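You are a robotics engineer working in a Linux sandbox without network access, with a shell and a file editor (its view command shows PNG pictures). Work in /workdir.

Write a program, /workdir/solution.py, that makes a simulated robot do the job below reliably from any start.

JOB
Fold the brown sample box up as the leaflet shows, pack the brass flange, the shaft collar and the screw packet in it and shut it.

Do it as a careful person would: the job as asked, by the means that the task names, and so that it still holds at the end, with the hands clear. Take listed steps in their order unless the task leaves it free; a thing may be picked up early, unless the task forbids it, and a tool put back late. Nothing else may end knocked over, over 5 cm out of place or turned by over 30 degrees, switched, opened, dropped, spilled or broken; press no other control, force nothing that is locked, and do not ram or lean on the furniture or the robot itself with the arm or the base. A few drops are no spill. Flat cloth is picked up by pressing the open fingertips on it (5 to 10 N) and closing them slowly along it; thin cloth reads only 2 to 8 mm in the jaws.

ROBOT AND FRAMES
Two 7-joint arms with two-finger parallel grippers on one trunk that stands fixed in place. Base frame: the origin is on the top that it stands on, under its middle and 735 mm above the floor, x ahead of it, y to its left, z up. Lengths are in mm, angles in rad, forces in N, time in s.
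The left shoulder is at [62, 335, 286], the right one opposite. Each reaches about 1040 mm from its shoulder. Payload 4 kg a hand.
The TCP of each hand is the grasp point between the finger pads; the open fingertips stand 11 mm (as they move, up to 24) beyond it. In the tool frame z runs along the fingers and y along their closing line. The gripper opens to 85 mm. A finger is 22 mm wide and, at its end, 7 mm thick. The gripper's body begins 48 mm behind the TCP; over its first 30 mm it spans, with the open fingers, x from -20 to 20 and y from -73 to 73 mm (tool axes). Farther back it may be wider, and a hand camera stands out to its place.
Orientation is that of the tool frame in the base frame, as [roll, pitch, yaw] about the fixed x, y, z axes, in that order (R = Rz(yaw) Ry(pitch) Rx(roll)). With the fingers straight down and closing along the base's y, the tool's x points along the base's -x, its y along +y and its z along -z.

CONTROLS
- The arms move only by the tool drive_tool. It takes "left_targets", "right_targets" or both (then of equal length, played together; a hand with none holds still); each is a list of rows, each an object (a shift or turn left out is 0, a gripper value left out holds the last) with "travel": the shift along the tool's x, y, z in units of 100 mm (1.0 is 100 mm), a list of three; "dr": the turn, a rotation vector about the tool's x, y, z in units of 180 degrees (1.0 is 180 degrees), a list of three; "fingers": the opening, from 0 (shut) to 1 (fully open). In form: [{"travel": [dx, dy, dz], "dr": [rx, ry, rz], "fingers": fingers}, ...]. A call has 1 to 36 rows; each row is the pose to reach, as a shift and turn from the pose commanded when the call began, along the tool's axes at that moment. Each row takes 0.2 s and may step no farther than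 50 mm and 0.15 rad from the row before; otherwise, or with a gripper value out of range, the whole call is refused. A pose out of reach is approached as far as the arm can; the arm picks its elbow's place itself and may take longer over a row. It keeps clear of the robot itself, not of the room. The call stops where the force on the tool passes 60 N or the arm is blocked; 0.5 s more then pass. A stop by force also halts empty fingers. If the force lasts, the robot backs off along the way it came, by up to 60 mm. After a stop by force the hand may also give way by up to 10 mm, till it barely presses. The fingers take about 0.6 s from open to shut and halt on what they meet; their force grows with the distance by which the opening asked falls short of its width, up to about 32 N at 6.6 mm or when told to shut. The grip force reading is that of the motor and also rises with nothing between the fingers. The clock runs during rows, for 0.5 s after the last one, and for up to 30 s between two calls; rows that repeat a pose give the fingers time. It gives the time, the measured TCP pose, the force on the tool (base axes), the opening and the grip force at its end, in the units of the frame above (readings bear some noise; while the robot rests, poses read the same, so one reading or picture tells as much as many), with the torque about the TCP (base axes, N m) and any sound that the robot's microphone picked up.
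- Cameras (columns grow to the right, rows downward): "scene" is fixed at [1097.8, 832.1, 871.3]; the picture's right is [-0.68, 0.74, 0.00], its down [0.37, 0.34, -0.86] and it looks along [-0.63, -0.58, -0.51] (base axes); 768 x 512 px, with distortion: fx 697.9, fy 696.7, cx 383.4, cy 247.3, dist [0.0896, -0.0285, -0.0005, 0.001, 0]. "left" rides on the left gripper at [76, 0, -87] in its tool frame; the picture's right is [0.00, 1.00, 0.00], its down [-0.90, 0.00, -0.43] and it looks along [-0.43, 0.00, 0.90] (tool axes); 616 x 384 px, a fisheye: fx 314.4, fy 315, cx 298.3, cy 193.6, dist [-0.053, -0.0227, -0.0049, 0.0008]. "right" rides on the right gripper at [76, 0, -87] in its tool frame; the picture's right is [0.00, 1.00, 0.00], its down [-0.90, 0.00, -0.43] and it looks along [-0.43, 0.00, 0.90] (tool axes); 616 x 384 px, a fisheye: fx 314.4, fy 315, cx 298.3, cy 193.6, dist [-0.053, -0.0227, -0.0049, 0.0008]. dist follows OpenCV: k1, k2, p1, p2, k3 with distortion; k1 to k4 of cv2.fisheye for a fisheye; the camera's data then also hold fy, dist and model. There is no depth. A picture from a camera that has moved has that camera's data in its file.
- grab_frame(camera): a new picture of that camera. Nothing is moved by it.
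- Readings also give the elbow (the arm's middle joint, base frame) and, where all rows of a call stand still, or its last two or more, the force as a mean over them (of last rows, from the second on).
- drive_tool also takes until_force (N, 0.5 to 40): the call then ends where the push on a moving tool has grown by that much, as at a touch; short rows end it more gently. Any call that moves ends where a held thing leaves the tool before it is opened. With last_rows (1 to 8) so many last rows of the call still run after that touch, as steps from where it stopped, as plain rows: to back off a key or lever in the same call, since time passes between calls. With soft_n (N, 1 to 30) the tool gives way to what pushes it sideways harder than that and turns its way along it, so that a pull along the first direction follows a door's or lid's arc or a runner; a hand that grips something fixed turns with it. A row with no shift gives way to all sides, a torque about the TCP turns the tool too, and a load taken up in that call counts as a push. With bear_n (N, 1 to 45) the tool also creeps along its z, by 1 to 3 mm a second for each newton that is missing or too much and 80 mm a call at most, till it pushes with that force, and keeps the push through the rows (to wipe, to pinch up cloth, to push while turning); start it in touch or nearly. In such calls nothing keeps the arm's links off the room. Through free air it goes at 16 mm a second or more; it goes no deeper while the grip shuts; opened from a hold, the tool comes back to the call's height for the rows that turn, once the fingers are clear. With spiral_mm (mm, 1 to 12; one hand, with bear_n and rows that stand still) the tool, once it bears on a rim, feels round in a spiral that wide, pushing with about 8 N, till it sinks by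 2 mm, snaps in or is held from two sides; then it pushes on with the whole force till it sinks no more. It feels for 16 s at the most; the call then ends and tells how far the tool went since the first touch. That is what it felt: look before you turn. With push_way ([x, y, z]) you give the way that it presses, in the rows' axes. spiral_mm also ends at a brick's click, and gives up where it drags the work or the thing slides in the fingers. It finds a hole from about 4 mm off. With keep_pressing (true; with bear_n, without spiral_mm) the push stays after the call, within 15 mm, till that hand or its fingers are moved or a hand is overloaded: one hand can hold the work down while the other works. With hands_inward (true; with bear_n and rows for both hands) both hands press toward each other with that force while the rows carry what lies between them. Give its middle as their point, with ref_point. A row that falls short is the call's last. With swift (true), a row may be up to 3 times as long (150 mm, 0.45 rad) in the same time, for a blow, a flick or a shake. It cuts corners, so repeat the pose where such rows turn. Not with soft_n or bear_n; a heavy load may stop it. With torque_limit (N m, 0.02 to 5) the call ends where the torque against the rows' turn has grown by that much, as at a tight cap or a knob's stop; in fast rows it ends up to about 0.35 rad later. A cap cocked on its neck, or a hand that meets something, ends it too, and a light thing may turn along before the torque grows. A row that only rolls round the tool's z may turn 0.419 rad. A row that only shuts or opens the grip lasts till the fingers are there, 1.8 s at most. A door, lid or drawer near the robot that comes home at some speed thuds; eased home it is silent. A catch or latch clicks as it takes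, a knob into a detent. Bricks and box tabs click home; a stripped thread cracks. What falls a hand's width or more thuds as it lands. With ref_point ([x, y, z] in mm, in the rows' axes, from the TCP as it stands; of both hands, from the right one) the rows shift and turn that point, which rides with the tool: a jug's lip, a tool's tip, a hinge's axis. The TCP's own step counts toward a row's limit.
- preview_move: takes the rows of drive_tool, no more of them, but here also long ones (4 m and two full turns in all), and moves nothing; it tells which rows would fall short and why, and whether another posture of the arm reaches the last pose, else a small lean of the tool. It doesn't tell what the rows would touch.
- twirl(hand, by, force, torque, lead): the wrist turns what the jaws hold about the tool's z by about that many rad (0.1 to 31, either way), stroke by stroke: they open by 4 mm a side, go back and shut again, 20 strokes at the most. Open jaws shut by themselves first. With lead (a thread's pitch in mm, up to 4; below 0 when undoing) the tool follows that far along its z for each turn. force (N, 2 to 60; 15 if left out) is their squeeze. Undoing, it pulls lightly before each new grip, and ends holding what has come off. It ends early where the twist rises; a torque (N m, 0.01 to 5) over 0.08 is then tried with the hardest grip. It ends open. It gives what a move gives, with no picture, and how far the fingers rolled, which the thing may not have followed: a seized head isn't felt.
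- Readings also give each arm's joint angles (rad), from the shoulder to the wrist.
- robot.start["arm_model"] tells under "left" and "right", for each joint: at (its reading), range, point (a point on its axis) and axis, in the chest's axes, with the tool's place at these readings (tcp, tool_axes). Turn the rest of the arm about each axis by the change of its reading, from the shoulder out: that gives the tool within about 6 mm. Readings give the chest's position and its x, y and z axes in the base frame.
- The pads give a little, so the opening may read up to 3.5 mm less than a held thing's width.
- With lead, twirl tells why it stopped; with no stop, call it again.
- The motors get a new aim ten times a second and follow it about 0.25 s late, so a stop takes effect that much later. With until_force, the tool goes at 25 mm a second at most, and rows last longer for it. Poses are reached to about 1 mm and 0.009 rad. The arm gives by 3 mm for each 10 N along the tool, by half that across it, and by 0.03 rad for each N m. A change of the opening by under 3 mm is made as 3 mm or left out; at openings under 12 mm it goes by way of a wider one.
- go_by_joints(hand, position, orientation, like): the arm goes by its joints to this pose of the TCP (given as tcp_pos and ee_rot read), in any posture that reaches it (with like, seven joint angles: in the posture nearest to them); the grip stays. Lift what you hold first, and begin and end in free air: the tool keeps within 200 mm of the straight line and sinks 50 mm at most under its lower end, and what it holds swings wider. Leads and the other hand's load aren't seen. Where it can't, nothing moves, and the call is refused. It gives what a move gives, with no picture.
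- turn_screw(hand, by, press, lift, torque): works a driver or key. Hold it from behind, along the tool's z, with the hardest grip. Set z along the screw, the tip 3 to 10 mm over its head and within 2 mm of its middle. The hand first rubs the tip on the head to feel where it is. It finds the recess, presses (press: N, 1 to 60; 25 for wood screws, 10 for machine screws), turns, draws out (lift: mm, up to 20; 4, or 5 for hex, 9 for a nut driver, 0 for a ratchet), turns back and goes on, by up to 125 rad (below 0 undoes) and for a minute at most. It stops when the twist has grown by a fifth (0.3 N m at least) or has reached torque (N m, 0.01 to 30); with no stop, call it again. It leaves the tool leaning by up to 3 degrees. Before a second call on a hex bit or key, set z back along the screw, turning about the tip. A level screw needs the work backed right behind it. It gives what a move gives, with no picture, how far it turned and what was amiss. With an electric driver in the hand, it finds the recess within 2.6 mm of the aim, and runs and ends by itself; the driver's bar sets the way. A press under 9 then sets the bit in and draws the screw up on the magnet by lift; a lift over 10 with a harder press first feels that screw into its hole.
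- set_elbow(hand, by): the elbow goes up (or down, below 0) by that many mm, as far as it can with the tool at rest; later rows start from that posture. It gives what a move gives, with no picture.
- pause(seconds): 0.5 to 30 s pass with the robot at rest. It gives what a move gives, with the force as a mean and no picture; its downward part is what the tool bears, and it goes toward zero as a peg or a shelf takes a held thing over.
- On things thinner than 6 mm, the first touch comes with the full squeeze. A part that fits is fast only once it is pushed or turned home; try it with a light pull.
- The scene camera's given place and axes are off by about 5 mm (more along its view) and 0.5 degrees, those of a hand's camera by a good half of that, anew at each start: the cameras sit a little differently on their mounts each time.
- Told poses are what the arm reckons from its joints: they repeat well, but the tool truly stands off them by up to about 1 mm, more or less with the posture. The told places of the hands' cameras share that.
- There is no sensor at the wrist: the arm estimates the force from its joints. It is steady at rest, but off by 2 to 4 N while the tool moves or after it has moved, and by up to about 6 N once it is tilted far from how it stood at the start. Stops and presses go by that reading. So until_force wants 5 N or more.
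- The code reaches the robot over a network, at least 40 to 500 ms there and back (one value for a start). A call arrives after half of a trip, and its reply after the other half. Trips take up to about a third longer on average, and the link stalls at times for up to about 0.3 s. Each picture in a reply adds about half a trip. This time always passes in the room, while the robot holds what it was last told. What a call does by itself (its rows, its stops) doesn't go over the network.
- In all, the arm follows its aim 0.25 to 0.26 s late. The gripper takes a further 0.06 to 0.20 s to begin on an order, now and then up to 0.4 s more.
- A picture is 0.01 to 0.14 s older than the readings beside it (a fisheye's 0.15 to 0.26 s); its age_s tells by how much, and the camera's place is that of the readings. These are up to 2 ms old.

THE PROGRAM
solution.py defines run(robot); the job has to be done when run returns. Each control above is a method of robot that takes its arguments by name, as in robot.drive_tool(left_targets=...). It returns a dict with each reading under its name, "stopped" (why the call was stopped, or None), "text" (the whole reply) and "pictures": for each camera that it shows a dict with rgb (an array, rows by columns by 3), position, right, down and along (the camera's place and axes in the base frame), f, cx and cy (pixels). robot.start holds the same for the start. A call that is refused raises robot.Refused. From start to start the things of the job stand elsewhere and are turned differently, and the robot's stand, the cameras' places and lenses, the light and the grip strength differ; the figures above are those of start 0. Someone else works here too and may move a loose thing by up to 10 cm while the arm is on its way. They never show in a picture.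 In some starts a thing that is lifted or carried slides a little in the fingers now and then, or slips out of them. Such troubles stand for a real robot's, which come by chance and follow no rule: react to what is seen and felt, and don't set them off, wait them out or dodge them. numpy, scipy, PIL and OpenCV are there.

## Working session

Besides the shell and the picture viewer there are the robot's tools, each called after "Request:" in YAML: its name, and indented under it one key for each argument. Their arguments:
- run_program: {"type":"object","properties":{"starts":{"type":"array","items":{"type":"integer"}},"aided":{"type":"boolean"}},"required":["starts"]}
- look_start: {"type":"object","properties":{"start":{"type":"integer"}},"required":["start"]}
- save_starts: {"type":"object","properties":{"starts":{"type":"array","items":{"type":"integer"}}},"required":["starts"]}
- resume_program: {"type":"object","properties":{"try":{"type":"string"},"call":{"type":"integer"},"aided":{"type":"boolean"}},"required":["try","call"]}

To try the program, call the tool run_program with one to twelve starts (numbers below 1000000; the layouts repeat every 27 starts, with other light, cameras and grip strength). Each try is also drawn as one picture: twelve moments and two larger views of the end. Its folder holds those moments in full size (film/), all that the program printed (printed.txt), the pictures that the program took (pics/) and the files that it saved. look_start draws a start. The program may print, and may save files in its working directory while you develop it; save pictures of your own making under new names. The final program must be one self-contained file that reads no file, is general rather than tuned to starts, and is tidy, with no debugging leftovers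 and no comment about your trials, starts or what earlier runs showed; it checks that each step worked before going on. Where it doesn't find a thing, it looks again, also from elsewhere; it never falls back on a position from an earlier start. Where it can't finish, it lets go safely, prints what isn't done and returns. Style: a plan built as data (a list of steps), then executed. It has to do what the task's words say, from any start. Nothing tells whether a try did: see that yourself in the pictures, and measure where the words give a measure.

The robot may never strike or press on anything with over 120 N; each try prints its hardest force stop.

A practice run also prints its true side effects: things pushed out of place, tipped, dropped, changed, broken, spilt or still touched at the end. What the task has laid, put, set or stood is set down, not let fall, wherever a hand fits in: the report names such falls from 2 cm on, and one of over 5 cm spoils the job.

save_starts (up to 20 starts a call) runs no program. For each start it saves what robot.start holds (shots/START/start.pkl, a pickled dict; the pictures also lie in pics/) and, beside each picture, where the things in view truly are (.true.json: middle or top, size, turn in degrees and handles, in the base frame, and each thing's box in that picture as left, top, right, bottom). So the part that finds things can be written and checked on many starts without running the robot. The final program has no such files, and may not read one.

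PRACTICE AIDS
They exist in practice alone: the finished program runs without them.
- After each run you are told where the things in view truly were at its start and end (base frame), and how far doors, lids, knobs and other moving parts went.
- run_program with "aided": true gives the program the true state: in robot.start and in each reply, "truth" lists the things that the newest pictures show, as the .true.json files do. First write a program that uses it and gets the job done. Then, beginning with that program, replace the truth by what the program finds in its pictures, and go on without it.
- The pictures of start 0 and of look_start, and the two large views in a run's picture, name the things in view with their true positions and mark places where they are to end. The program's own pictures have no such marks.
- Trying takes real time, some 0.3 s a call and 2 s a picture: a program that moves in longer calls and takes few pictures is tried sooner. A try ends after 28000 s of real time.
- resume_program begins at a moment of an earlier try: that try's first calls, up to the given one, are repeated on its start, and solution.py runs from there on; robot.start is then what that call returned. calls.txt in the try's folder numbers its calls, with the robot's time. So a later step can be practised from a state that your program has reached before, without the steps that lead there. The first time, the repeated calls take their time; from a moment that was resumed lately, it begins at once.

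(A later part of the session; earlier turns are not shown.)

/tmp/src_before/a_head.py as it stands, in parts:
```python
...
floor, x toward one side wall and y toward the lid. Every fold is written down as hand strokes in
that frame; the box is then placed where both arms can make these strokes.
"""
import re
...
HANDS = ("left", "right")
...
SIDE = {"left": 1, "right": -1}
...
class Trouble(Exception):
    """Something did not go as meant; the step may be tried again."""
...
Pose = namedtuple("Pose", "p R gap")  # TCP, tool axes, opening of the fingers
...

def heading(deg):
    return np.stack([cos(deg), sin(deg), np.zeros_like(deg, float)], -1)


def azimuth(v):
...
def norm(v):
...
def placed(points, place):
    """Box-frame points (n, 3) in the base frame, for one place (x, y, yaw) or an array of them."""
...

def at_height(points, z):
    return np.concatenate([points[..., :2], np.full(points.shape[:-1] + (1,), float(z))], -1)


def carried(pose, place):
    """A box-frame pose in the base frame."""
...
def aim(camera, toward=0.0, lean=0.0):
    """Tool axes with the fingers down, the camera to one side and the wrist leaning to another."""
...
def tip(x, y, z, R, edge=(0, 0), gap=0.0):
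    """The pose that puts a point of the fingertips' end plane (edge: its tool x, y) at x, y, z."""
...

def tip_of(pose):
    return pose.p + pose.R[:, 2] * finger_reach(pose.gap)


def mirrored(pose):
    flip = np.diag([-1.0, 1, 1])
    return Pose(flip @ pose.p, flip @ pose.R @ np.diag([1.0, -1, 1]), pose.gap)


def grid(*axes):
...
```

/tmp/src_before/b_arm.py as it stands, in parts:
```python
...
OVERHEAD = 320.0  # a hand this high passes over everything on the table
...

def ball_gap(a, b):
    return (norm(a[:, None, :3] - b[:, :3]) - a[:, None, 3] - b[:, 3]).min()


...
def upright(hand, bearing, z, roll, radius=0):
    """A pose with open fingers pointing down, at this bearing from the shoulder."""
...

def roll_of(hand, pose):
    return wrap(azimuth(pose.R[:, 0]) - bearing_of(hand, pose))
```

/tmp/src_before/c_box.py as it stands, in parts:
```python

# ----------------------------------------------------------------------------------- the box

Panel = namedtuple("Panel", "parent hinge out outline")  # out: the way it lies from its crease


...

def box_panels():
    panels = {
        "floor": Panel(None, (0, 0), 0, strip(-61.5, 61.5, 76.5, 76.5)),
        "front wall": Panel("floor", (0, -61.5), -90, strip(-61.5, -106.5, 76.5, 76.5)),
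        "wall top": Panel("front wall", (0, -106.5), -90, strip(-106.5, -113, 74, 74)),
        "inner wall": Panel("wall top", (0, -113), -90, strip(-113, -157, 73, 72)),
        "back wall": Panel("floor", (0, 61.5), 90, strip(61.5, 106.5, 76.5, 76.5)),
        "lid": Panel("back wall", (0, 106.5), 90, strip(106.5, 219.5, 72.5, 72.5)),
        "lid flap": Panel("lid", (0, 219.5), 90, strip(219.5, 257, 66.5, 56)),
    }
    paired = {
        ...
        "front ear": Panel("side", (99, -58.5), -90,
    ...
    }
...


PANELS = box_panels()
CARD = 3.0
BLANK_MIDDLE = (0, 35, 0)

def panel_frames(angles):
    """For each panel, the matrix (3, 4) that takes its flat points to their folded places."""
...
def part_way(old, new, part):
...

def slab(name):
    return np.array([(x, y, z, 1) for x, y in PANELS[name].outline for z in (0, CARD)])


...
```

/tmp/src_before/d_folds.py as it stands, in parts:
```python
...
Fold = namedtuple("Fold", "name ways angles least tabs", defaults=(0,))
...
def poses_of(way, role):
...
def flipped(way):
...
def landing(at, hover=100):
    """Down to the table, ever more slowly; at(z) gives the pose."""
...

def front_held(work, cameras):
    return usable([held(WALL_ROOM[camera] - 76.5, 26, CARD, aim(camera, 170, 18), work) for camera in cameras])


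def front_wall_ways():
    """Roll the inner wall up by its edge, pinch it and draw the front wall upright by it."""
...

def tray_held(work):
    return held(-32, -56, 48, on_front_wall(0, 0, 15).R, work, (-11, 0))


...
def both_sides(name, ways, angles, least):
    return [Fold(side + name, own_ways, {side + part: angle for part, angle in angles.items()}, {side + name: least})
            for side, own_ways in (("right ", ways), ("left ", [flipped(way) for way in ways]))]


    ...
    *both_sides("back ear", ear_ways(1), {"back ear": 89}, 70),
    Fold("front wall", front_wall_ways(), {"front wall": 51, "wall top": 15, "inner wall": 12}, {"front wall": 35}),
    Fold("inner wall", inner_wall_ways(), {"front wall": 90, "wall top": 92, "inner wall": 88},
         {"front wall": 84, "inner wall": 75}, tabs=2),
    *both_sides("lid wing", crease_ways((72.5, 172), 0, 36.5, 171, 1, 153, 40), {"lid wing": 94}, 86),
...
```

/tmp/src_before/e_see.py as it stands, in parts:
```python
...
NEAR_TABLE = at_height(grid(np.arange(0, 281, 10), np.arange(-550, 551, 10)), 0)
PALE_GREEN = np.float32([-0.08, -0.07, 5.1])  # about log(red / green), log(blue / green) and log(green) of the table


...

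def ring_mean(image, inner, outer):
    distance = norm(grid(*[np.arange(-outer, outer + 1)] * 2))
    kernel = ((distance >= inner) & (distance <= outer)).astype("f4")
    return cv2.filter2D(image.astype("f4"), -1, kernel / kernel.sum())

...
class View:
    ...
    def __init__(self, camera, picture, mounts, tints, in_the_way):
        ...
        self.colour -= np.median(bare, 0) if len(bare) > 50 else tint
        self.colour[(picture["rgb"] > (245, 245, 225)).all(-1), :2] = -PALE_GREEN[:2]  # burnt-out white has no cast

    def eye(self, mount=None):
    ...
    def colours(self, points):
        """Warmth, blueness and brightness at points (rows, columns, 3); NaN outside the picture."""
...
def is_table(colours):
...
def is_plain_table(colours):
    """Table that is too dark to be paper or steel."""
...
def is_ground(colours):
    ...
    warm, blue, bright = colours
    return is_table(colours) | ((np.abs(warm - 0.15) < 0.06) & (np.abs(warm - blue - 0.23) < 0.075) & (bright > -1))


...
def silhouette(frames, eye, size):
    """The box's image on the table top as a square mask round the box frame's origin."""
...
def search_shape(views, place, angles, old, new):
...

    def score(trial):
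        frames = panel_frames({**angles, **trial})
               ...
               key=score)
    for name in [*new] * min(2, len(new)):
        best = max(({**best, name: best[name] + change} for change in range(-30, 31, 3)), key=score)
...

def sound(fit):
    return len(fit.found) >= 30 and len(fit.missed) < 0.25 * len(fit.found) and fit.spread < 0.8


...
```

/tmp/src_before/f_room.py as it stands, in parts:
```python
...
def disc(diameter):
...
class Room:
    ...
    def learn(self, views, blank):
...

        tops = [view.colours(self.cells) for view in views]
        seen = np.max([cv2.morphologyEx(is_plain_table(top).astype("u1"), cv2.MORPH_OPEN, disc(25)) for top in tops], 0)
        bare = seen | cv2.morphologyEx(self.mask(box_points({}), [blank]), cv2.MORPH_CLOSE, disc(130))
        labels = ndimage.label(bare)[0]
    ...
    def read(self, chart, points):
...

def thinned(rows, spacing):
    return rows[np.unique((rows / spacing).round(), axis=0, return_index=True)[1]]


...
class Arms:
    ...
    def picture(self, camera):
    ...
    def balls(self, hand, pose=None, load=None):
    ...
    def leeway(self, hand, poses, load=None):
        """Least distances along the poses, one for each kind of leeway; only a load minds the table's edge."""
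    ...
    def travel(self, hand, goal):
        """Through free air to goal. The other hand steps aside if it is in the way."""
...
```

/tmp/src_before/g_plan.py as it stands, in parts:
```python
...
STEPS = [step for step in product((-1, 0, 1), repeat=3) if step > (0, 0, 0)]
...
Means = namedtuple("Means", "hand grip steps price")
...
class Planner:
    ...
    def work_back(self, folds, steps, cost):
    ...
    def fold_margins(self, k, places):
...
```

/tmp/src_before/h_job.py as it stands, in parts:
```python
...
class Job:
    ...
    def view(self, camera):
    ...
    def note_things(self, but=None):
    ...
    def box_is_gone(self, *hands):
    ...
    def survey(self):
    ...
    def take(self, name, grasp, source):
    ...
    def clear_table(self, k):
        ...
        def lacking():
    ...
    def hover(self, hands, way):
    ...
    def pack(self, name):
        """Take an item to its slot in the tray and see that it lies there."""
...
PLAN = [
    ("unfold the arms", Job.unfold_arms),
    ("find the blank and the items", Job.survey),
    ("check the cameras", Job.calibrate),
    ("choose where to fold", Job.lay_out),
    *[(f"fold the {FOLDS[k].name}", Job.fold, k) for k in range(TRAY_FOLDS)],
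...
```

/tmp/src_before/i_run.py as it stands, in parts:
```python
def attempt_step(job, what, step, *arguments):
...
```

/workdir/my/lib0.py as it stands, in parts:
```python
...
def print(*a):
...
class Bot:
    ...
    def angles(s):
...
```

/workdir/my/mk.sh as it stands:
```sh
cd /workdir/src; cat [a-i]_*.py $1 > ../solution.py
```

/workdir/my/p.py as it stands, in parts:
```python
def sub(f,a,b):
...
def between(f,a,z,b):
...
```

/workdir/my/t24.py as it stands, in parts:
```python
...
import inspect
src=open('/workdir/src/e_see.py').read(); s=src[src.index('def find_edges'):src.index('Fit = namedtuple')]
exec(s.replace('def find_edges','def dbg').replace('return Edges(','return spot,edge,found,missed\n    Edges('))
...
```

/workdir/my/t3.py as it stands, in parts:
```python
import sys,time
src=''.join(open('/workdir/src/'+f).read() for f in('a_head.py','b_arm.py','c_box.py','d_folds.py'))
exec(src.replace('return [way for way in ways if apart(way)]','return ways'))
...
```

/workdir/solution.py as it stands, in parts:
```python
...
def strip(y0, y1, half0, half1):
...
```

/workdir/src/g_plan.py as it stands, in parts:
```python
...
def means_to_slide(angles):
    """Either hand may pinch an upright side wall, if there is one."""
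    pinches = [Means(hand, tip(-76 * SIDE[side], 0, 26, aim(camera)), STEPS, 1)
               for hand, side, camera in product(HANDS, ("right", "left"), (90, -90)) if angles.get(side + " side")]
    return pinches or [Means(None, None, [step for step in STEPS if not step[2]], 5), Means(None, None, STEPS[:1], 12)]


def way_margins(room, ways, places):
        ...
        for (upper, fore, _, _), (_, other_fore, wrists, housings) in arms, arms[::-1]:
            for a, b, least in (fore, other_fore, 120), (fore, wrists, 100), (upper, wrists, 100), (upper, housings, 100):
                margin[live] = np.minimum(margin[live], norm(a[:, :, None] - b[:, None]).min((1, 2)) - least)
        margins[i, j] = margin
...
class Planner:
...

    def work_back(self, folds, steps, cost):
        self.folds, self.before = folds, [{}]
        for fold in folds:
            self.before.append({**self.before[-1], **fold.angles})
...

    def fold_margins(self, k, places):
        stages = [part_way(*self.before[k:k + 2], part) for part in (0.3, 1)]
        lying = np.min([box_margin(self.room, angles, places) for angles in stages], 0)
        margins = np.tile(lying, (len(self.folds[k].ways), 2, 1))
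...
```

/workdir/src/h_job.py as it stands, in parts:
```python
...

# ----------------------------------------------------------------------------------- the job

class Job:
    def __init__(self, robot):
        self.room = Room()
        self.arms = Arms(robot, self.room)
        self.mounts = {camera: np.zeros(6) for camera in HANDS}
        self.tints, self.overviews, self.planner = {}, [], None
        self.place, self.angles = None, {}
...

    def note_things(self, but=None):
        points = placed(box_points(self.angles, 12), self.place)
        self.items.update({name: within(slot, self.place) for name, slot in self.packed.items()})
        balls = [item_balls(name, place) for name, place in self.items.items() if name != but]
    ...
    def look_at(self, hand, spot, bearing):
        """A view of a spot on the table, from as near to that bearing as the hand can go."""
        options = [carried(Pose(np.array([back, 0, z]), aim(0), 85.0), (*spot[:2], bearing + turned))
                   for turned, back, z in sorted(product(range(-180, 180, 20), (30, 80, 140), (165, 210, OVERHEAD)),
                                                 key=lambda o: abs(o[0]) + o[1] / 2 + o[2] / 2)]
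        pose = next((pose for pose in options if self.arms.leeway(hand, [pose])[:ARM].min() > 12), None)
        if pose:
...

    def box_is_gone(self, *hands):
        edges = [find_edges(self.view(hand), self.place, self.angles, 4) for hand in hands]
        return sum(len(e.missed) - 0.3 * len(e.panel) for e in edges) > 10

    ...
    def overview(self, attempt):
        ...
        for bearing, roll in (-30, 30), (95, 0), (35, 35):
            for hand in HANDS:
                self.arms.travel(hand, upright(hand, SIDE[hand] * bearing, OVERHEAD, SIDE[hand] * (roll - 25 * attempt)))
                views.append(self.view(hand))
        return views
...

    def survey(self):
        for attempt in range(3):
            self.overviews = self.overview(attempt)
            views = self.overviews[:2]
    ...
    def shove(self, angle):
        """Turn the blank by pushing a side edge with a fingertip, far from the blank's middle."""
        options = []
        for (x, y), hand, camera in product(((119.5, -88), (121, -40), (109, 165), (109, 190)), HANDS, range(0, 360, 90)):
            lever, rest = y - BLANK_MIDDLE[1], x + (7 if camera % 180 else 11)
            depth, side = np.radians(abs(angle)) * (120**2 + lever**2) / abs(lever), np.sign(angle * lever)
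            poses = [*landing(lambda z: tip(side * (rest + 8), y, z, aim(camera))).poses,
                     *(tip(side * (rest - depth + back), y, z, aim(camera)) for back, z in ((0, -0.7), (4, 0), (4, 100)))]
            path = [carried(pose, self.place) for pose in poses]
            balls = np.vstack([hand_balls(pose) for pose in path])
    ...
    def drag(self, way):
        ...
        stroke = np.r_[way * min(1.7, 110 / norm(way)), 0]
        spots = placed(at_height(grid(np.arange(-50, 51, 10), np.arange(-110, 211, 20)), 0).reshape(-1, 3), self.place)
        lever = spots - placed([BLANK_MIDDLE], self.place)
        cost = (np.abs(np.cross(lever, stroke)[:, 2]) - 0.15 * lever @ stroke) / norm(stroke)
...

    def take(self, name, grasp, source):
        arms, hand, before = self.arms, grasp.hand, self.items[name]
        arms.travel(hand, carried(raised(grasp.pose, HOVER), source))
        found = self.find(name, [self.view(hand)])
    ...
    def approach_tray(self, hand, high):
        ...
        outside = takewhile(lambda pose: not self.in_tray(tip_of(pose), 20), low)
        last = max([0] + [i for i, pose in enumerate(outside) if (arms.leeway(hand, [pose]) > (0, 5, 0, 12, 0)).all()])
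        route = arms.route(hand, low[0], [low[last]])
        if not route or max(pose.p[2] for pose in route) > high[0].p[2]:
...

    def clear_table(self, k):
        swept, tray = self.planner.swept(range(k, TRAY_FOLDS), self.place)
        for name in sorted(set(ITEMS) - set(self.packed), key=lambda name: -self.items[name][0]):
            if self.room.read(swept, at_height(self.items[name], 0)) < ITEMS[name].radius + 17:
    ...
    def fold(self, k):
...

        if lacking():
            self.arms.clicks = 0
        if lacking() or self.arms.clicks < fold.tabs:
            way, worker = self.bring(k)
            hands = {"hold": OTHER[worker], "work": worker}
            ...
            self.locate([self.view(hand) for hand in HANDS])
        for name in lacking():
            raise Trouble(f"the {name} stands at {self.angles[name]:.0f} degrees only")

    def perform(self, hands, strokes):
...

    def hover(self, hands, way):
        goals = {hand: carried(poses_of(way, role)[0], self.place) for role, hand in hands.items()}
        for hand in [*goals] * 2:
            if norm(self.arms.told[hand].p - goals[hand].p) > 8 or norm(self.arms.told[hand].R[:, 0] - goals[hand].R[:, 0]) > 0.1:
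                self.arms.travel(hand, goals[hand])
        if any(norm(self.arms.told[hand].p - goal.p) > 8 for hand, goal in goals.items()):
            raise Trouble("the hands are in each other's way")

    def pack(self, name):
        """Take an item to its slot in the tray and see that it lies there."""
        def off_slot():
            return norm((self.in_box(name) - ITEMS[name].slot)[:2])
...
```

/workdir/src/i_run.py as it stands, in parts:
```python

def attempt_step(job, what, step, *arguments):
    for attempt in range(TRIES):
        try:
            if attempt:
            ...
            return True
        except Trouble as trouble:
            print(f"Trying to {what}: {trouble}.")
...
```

```bash
cd /workdir; python - <<'E'
exec(open('/workdir/my/p.py').read())
# head
sub('a_head.py','''that frame; the box is then placed where both arms can make these strokes.
"""''','''that frame; the box is then placed where both arms can make these strokes. PLAN, at the end of
the file, lists the steps.
"""''')
sub('a_head.py','''def at_height(points, z):
''','''def at_height(points, z):
    """The same x and y, at height z."""
''')
sub('a_head.py','''def heading(deg):
''','''def heading(deg):
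    """The level unit vector of this azimuth."""
''')
sub('a_head.py','''def tip_of(pose):
''','''def tip_of(pose):
    """The middle of the fingertips' end plane."""
''')
sub('a_head.py','''def mirrored(pose):
''','''def mirrored(pose):
    """The same pose at the other side of the box."""
''')
# arm
sub('b_arm.py','''def ball_gap(a, b):
''','''def ball_gap(a, b):
    """The least distance between two sets of balls."""
''')
sub('b_arm.py','''def roll_of(hand, pose):
''','''def roll_of(hand, pose):
    """How far the camera is turned from facing away from the shoulder."""
''')
# box
sub('c_box.py','''
# ----------------------------------------------------------------------------------- the box
''','''

# ----------------------------------------------------------------------------------- the box
''')
sub('c_box.py','''def box_panels():
''','''def box_panels():
    """The panels of the flat blank, each after the one that it hangs on."""
''')
sub('c_box.py','CARD = 3.0\n','CARD = 3.0  # its thickness\n')
sub('c_box.py','''def slab(name):
''','''def slab(name):
    """The corners (homogeneous) of a flat panel's two faces."""
''')
# folds
sub('d_folds.py','''    return [Fold(side + name, own_ways, {side + part: angle for part, angle in angles.items()}, {side + name: least})
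            for side, own_ways in (("right ", ways), ("left ", [flipped(way) for way in ways]))]
''','''    """A fold of the right side and its mirror image."""
    return [Fold(side + name, own, {side + part: angle for part, angle in angles.items()}, {side + name: least})
            for side, own in (("right ", ways), ("left ", [flipped(way) for way in ways]))]
''')
sub('d_folds.py','''    Fold("front wall", front_wall_ways(), {"front wall": 51, "wall top": 15, "inner wall": 12}, {"front wall": 35}),
''','''    Fold("front wall", front_wall_ways(), {"front wall": 51, "wall top": 15, "inner wall": 12},
         {"front wall": 35}),
''')
sub('d_folds.py','''def front_held(work, cameras):
''','''def front_held(work, cameras):
    """Ways to do this work at the front, with the other hand pressing on the floor."""
''')
sub('d_folds.py','''def tray_held(work):
''','''def tray_held(work):
    """The way to do this work at the lid, with the other hand pressing on top of the front wall."""
''')
# see
sub('e_see.py','''PALE_GREEN = np.float32([-0.08, -0.07, 5.1])  # about log(red / green), log(blue / green) and log(green) of the table
''','''PALE_GREEN = np.float32([-0.08, -0.07, 5.1])  # the table: about log(red / green), log(blue / green), log(green)
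''')
sub('e_see.py','''        self.colour[(picture["rgb"] > (245, 245, 225)).all(-1), :2] = -PALE_GREEN[:2]  # burnt-out white has no cast
''','''        burnt_out = (picture["rgb"] > (245, 245, 225)).all(-1)
        self.colour[burnt_out, :2] = -PALE_GREEN[:2]
''')
sub('e_see.py','''    return is_table(colours) | ((np.abs(warm - 0.15) < 0.06) & (np.abs(warm - blue - 0.23) < 0.075) & (bright > -1))
''','''    floor = (np.abs(warm - 0.15) < 0.06) & (np.abs(warm - blue - 0.23) < 0.075) & (bright > -1)
    return is_table(colours) | floor
''')
between('e_see.py','    def score(trial):','    for name in [*new] *','''    def score(guess):
        frames = panel_frames({**angles, **guess})
        return (sum(evidence[silhouette(frames, eye, size) > 0].sum() for eye, evidence in seen)
                - sum(abs(guess[name] - new[name]) for name in new))

    first, others = next(iter(new)), (0, 0.4, 0.7, 1, 1.3, 1.6) if len(new) > 1 else (1,)
    best = max(({**part_way(old, new, other), first: part_way(old, new, part)[first]}
                for part in np.linspace(0, 1.1, 23) for other in others), key=score)
''')
sub('e_see.py','''def sound(fit):
''','''def sound(fit):
    """Whether enough of the outline was found where the fit puts it."""
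''')
sub('e_see.py','''def ring_mean(image, inner, outer):
''','''def ring_mean(image, inner, outer):
    """Round each cell: the mean over the ring between these radii (in cells)."""
''')
# room
sub('f_room.py','''        tops = [view.colours(self.cells) for view in views]
        seen = np.max([cv2.morphologyEx(is_plain_table(top).astype("u1"), cv2.MORPH_OPEN, disc(25)) for top in tops], 0)
''','''        plain = [is_plain_table(view.colours(self.cells)).astype("u1") for view in views]
        seen = np.max([cv2.morphologyEx(mask, cv2.MORPH_OPEN, disc(25)) for mask in plain], 0)
''')
sub('f_room.py','''def thinned(rows, spacing):
''','''def thinned(rows, spacing):
    """One row of each cluster of rows that lie within about spacing of each other."""
''')
# plan
sub('g_plan.py','''    pinches = [Means(hand, tip(-76 * SIDE[side], 0, 26, aim(camera)), STEPS, 1)
               for hand, side, camera in product(HANDS, ("right", "left"), (90, -90)) if angles.get(side + " side")]
    return pinches or [Means(None, None, [step for step in STEPS if not step[2]], 5), Means(None, None, STEPS[:1], 12)]
''','''    sides = [side for side in ("right", "left") if angles.get(side + " side")]
    pinches = [Means(hand, tip(-76 * SIDE[side], 0, 26, aim(camera)), STEPS, 1)
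               for hand, side, camera in product(HANDS, sides, (90, -90))]
    drags, shoves = [step for step in STEPS if not step[2]], STEPS[:1]
    return pinches or [Means(None, None, drags, 5), Means(None, None, shoves, 12)]
''')
sub('g_plan.py','''            for a, b, least in (fore, other_fore, 120), (fore, wrists, 100), (upper, wrists, 100), (upper, housings, 100):
''','''            for a, b, least in ((fore, other_fore, 120), (fore, wrists, 100),
                                (upper, wrists, 100), (upper, housings, 100)):
''')
sub('g_plan.py','''    def work_back(self, folds, steps, cost):
''','''    def work_back(self, folds, steps, cost):
        """The cost of each place before these folds, from that of each place after them."""
''')
sub('g_plan.py','''    def fold_margins(self, k, places):
''','''    def fold_margins(self, k, places):
        """Like way_margins for fold k, with the leeway of the box itself."""
''')
# job
sub('h_job.py','''        options = [carried(Pose(np.array([back, 0, z]), aim(0), 85.0), (*spot[:2], bearing + turned))
                   for turned, back, z in sorted(product(range(-180, 180, 20), (30, 80, 140), (165, 210, OVERHEAD)),
                                                 key=lambda o: abs(o[0]) + o[1] / 2 + o[2] / 2)]
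''','''        options = [carried(Pose(np.array([back, 0, z]), aim(0), 85.0), (*spot[:2], bearing + turned))
                   for turned, back, z in VIEWPOINTS]
''')
sub('h_job.py','''# ----------------------------------------------------------------------------------- the job

''','''# ----------------------------------------------------------------------------------- the job

# from where to look at a spot: how far round, back and up; the best come first
VIEWPOINTS = sorted(product(range(-180, 180, 20), (30, 80, 140), (165, 210, OVERHEAD)),
                    key=lambda point: abs(point[0]) + point[1] / 2 + point[2] / 2)


''')
sub('h_job.py','''            for hand in HANDS:
                self.arms.travel(hand, upright(hand, SIDE[hand] * bearing, OVERHEAD, SIDE[hand] * (roll - 25 * attempt)))
''','''            for hand, side in SIDE.items():
                self.arms.travel(hand, upright(hand, side * bearing, OVERHEAD, side * (roll - 25 * attempt)))
''')
sub('h_job.py','''        options = []
        for (x, y), hand, camera in product(((119.5, -88), (121, -40), (109, 165), (109, 190)), HANDS, range(0, 360, 90)):
''','''        options, edges = [], ((119.5, -88), (121, -40), (109, 165), (109, 190))
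        for (x, y), hand, camera in product(edges, HANDS, range(0, 360, 90)):
''')
sub('h_job.py','''            poses = [*landing(lambda z: tip(side * (rest + 8), y, z, aim(camera))).poses,
                     *(tip(side * (rest - depth + back), y, z, aim(camera)) for back, z in ((0, -0.7), (4, 0), (4, 100)))]
''','''            poses = landing(lambda z: tip(side * (rest + 8), y, z, aim(camera))).poses
            poses += [tip(side * (rest - depth + back), y, z, aim(camera))
                      for back, z in ((0, -0.7), (4, 0), (4, 100))]
''')
sub('h_job.py','''        spots = placed(at_height(grid(np.arange(-50, 51, 10), np.arange(-110, 211, 20)), 0).reshape(-1, 3), self.place)
''','''        spots = placed(grid(np.arange(-50, 51, 10), np.arange(-110, 211, 20), [0]).reshape(-1, 3), self.place)
''')
sub('h_job.py','''        last = max([0] + [i for i, pose in enumerate(outside) if (arms.leeway(hand, [pose]) > (0, 5, 0, 12, 0)).all()])
''','''        last = max((i for i, pose in enumerate(outside) if (arms.leeway(hand, [pose]) > (0, 5, 0, 12, 0)).all()),
                   default=0)
''')
between('h_job.py','    def hover(self, hands, way):','    def pack(','''    def hover(self, hands, way):
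        """Take both hands to where their first strokes begin."""
        goals = {hand: carried(poses_of(way, role)[0], self.place) for role, hand in hands.items()}
        for hand, goal in [*goals.items()] * 2:
            now = self.arms.told[hand]
            if norm(now.p - goal.p) > 8 or norm(now.R[:, 0] - goal.R[:, 0]) > 0.1:
                self.arms.travel(hand, goal)
        if any(norm(self.arms.told[hand].p - goal.p) > 8 for hand, goal in goals.items()):
            raise Trouble("the hands are in each other's way")

''')
sub('h_job.py','''        for name in lacking():
            raise Trouble(f"the {name} stands at {self.angles[name]:.0f} degrees only")
''','''        if lacking():
            name = lacking()[0]
            raise Trouble(f"the {name} stands at {self.angles[name]:.0f} degrees only")
''')
sub('h_job.py','''class Job:
''','''class Job:
    """What is known of the box and the items, and the steps that work on them."""

''')
sub('h_job.py','''    def note_things(self, but=None):
''','''    def note_things(self, but=None):
        """Tell the arms what to keep clear of."""
''')
sub('h_job.py','''    def box_is_gone(self, *hands):
''','''    def box_is_gone(self, *hands):
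        """A quick check, with the hands where they are, that the box's outline is where it was."""
''')
sub('h_job.py','''    def survey(self):
''','''    def survey(self):
        """Find the flat blank, map the table round it and find the items."""
''')
sub('h_job.py','''    def take(self, name, grasp, source):
''','''    def take(self, name, grasp, source):
        """Look at the item from just above, grip it, check its width and lift it a little."""
''')
sub('h_job.py','''    def clear_table(self, k):
''','''    def clear_table(self, k):
        """Park the items that lie in the way of the tray's folds from k on."""
''')
sub('i_run.py','''def attempt_step(job, what, step, *arguments):
''','''def attempt_step(job, what, step, *arguments):
    """Do one step of the plan; after any trouble, let go, look again and begin it anew."""
''')
sub('i_run.py','except Trouble as trouble:','except (Trouble, ValueError, cv2.error) as trouble:')
E
sh my/mk.sh; awk 'length>115{print FILENAME":"FNR": "length}' src/[a-i]_*.py; python -c "import solution"; grep -n -B3 -A2 "^# ------" solution.py | cut -c1-60 | head -90
rm -f /tmp/plan*.pkl; (for n in 0 12; do python my/mock.py $n > /tmp/m1_$n.txt 2>&1 & done; wait); cat /tmp/m1_*.txt
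```

```text
26-    """Something did not go as meant; the step may be tri
27-
28-
29:# -------------------------------------------------------
30-
31-Pose = namedtuple("Pose", "p R gap")  # TCP, tool axes, o
--
118-    return np.stack(np.meshgrid(*axes, indexing="ij"), -
119-
120-
121:# ------------------------------------------------------
122-
123-SHOULDER = {"left": np.array([60.0, 330, 286]), "right":
--
243-    return wrap(azimuth(pose.R[:, 0]) - bearing_of(hand,
244-
245-
246:# ------------------------------------------------------
247-
248-Panel = namedtuple("Panel", "parent hinge out outline") 
--
324-                      for name, frame in panel_frames(an
325-
326-
327:# ------------------------------------------------------
328-
329-# role: "hold" or "work"; press: N that the hand keeps b
--
569-]
570-TRAY_FOLDS = 8  # these make the open tray; the others s
571-
572:# ------------------------------------------------------
573-
574-def robot_balls():
--
883-
884-
885-
886:# ------------------------------------------------------
887-
888-CELL = 5
--
971-    return rows[np.unique((rows / spacing).round(), axis
972-
973-
974:# ------------------------------------------------------
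975-
976-REACH, ROOM, EDGE, THINGS, ARM = range(5)  # the kinds o
--
1187-            self.told[hand] = self.measured(hand)
1188-
1189-
1190:# -----------------------------------------------------
1191-
1192-LATTICE = grid(np.arange(80, 321, 20), np.arange(-180, 
--
1350-        return distance_to(cv2.morphologyEx(mask, cv2.M
1351-
1352-
1353:# -----------------------------------------------------
1354-
1355-# In an item's frame the fingers close along y and the 
--
1390-    return np.r_[placed([(*inner[:2], 0)], outer)[0, :2
1391-
1392-
1393:# -----------------------------------------------------
1394-
1395-# from where to look at a spot: how far round, back and
0: <col r lean20 [ 250 -480]> <fla r lean30 [ 170 -540]> drag [ 11 -28] slide [ 200 -160 -170] slide [220 -20 170] <fla r lean30 box>@[ 272 -156   30]@[262 -44  67] <col r lean10 box>@[ 197 -118   22]@[172 -28  59] <pac l lean40 [230 120]> (4s) <pac l lean0 box>@[228  85  18]@[224   3  55] slide [ 240  160 -180] | high 68 302 2258 91 74s
12: <fla l lean0 [310 180]> <col l lean20 [410 140]> drag [163 106] (2s) drag [107  70] drag [52 34] slide [260 -60 160] <fla l lean0 box>@[300  28  25]@[292 -89  62] <col l lean0 box>@[312  39  20]@[214 -61  58] <pac r lean30 [ 130 -600]> (2s) <pac r lean0 box> (12s) (9s)@[ 129 -599   18]@[268 -37  55] slide [ 260  160 -180] | high 303 308 2365 92 105s
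```

```bash
cd /workdir; python - <<'E'
import glob
fs=sorted(glob.glob('/workdir/src/[a-i]_*.py'))
for i,f in enumerate(fs):
    s=open(f).read().strip('\n')+'\n'
    open(f,'w').write(('\n\n' if i else '')+s)
E
sh my/mk.sh; python -c "import solution"; python - <<'E'
import re
s=open('/workdir/solution.py').read()
print(len(re.findall('\n\n\n\n',s)), 'open(' in s, 'truth' in s, len(s.split('\n')))
E
tail -42 solution.py; md5sum solution.py
```

```text
0 False False 1917
        self.let_go()
        if self.planner:
            self.locate(self.look_round(0))
        if self.in_hand:
            self.find(self.in_hand)
            self.in_hand = None


TRIES = 8
PLAN = [
    ("unfold the arms", Job.unfold_arms),
    ("find the blank and the items", Job.survey),
    ("check the cameras", Job.calibrate),
    ("choose where to fold", Job.lay_out),
    *[(f"fold the {FOLDS[k].name}", Job.fold, k) for k in range(TRAY_FOLDS)],
    *[(f"pack the {name}", Job.pack, name) for name in ITEMS],
    *[(f"fold the {FOLDS[k].name}", Job.fold, k) for k in range(TRAY_FOLDS, len(FOLDS))],
    ("take the hands away", Job.stand_back),
]


def attempt_step(job, what, step, *arguments):
    """Do one step of the plan; after any trouble, let go, look again and begin it anew."""
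    for attempt in range(TRIES):
        try:
            if attempt:
                job.recover()
            step(job, *arguments)
            return True
        except (Trouble, ValueError, cv2.error) as trouble:
            print(f"Trying to {what}: {trouble}.")
    return False


def run(robot):
    job = Job(robot)
    for number, entry in enumerate(PLAN):
        if not attempt_step(job, *entry):
            attempt_step(job, "let go", Job.let_go)
            print("Not done:", "; ".join(entry[0] for entry in PLAN[number:]))
            return
    print("The box is folded, packed and shut.")
62efdf5e270bfcb236795839bb38cfba  solution.py
```

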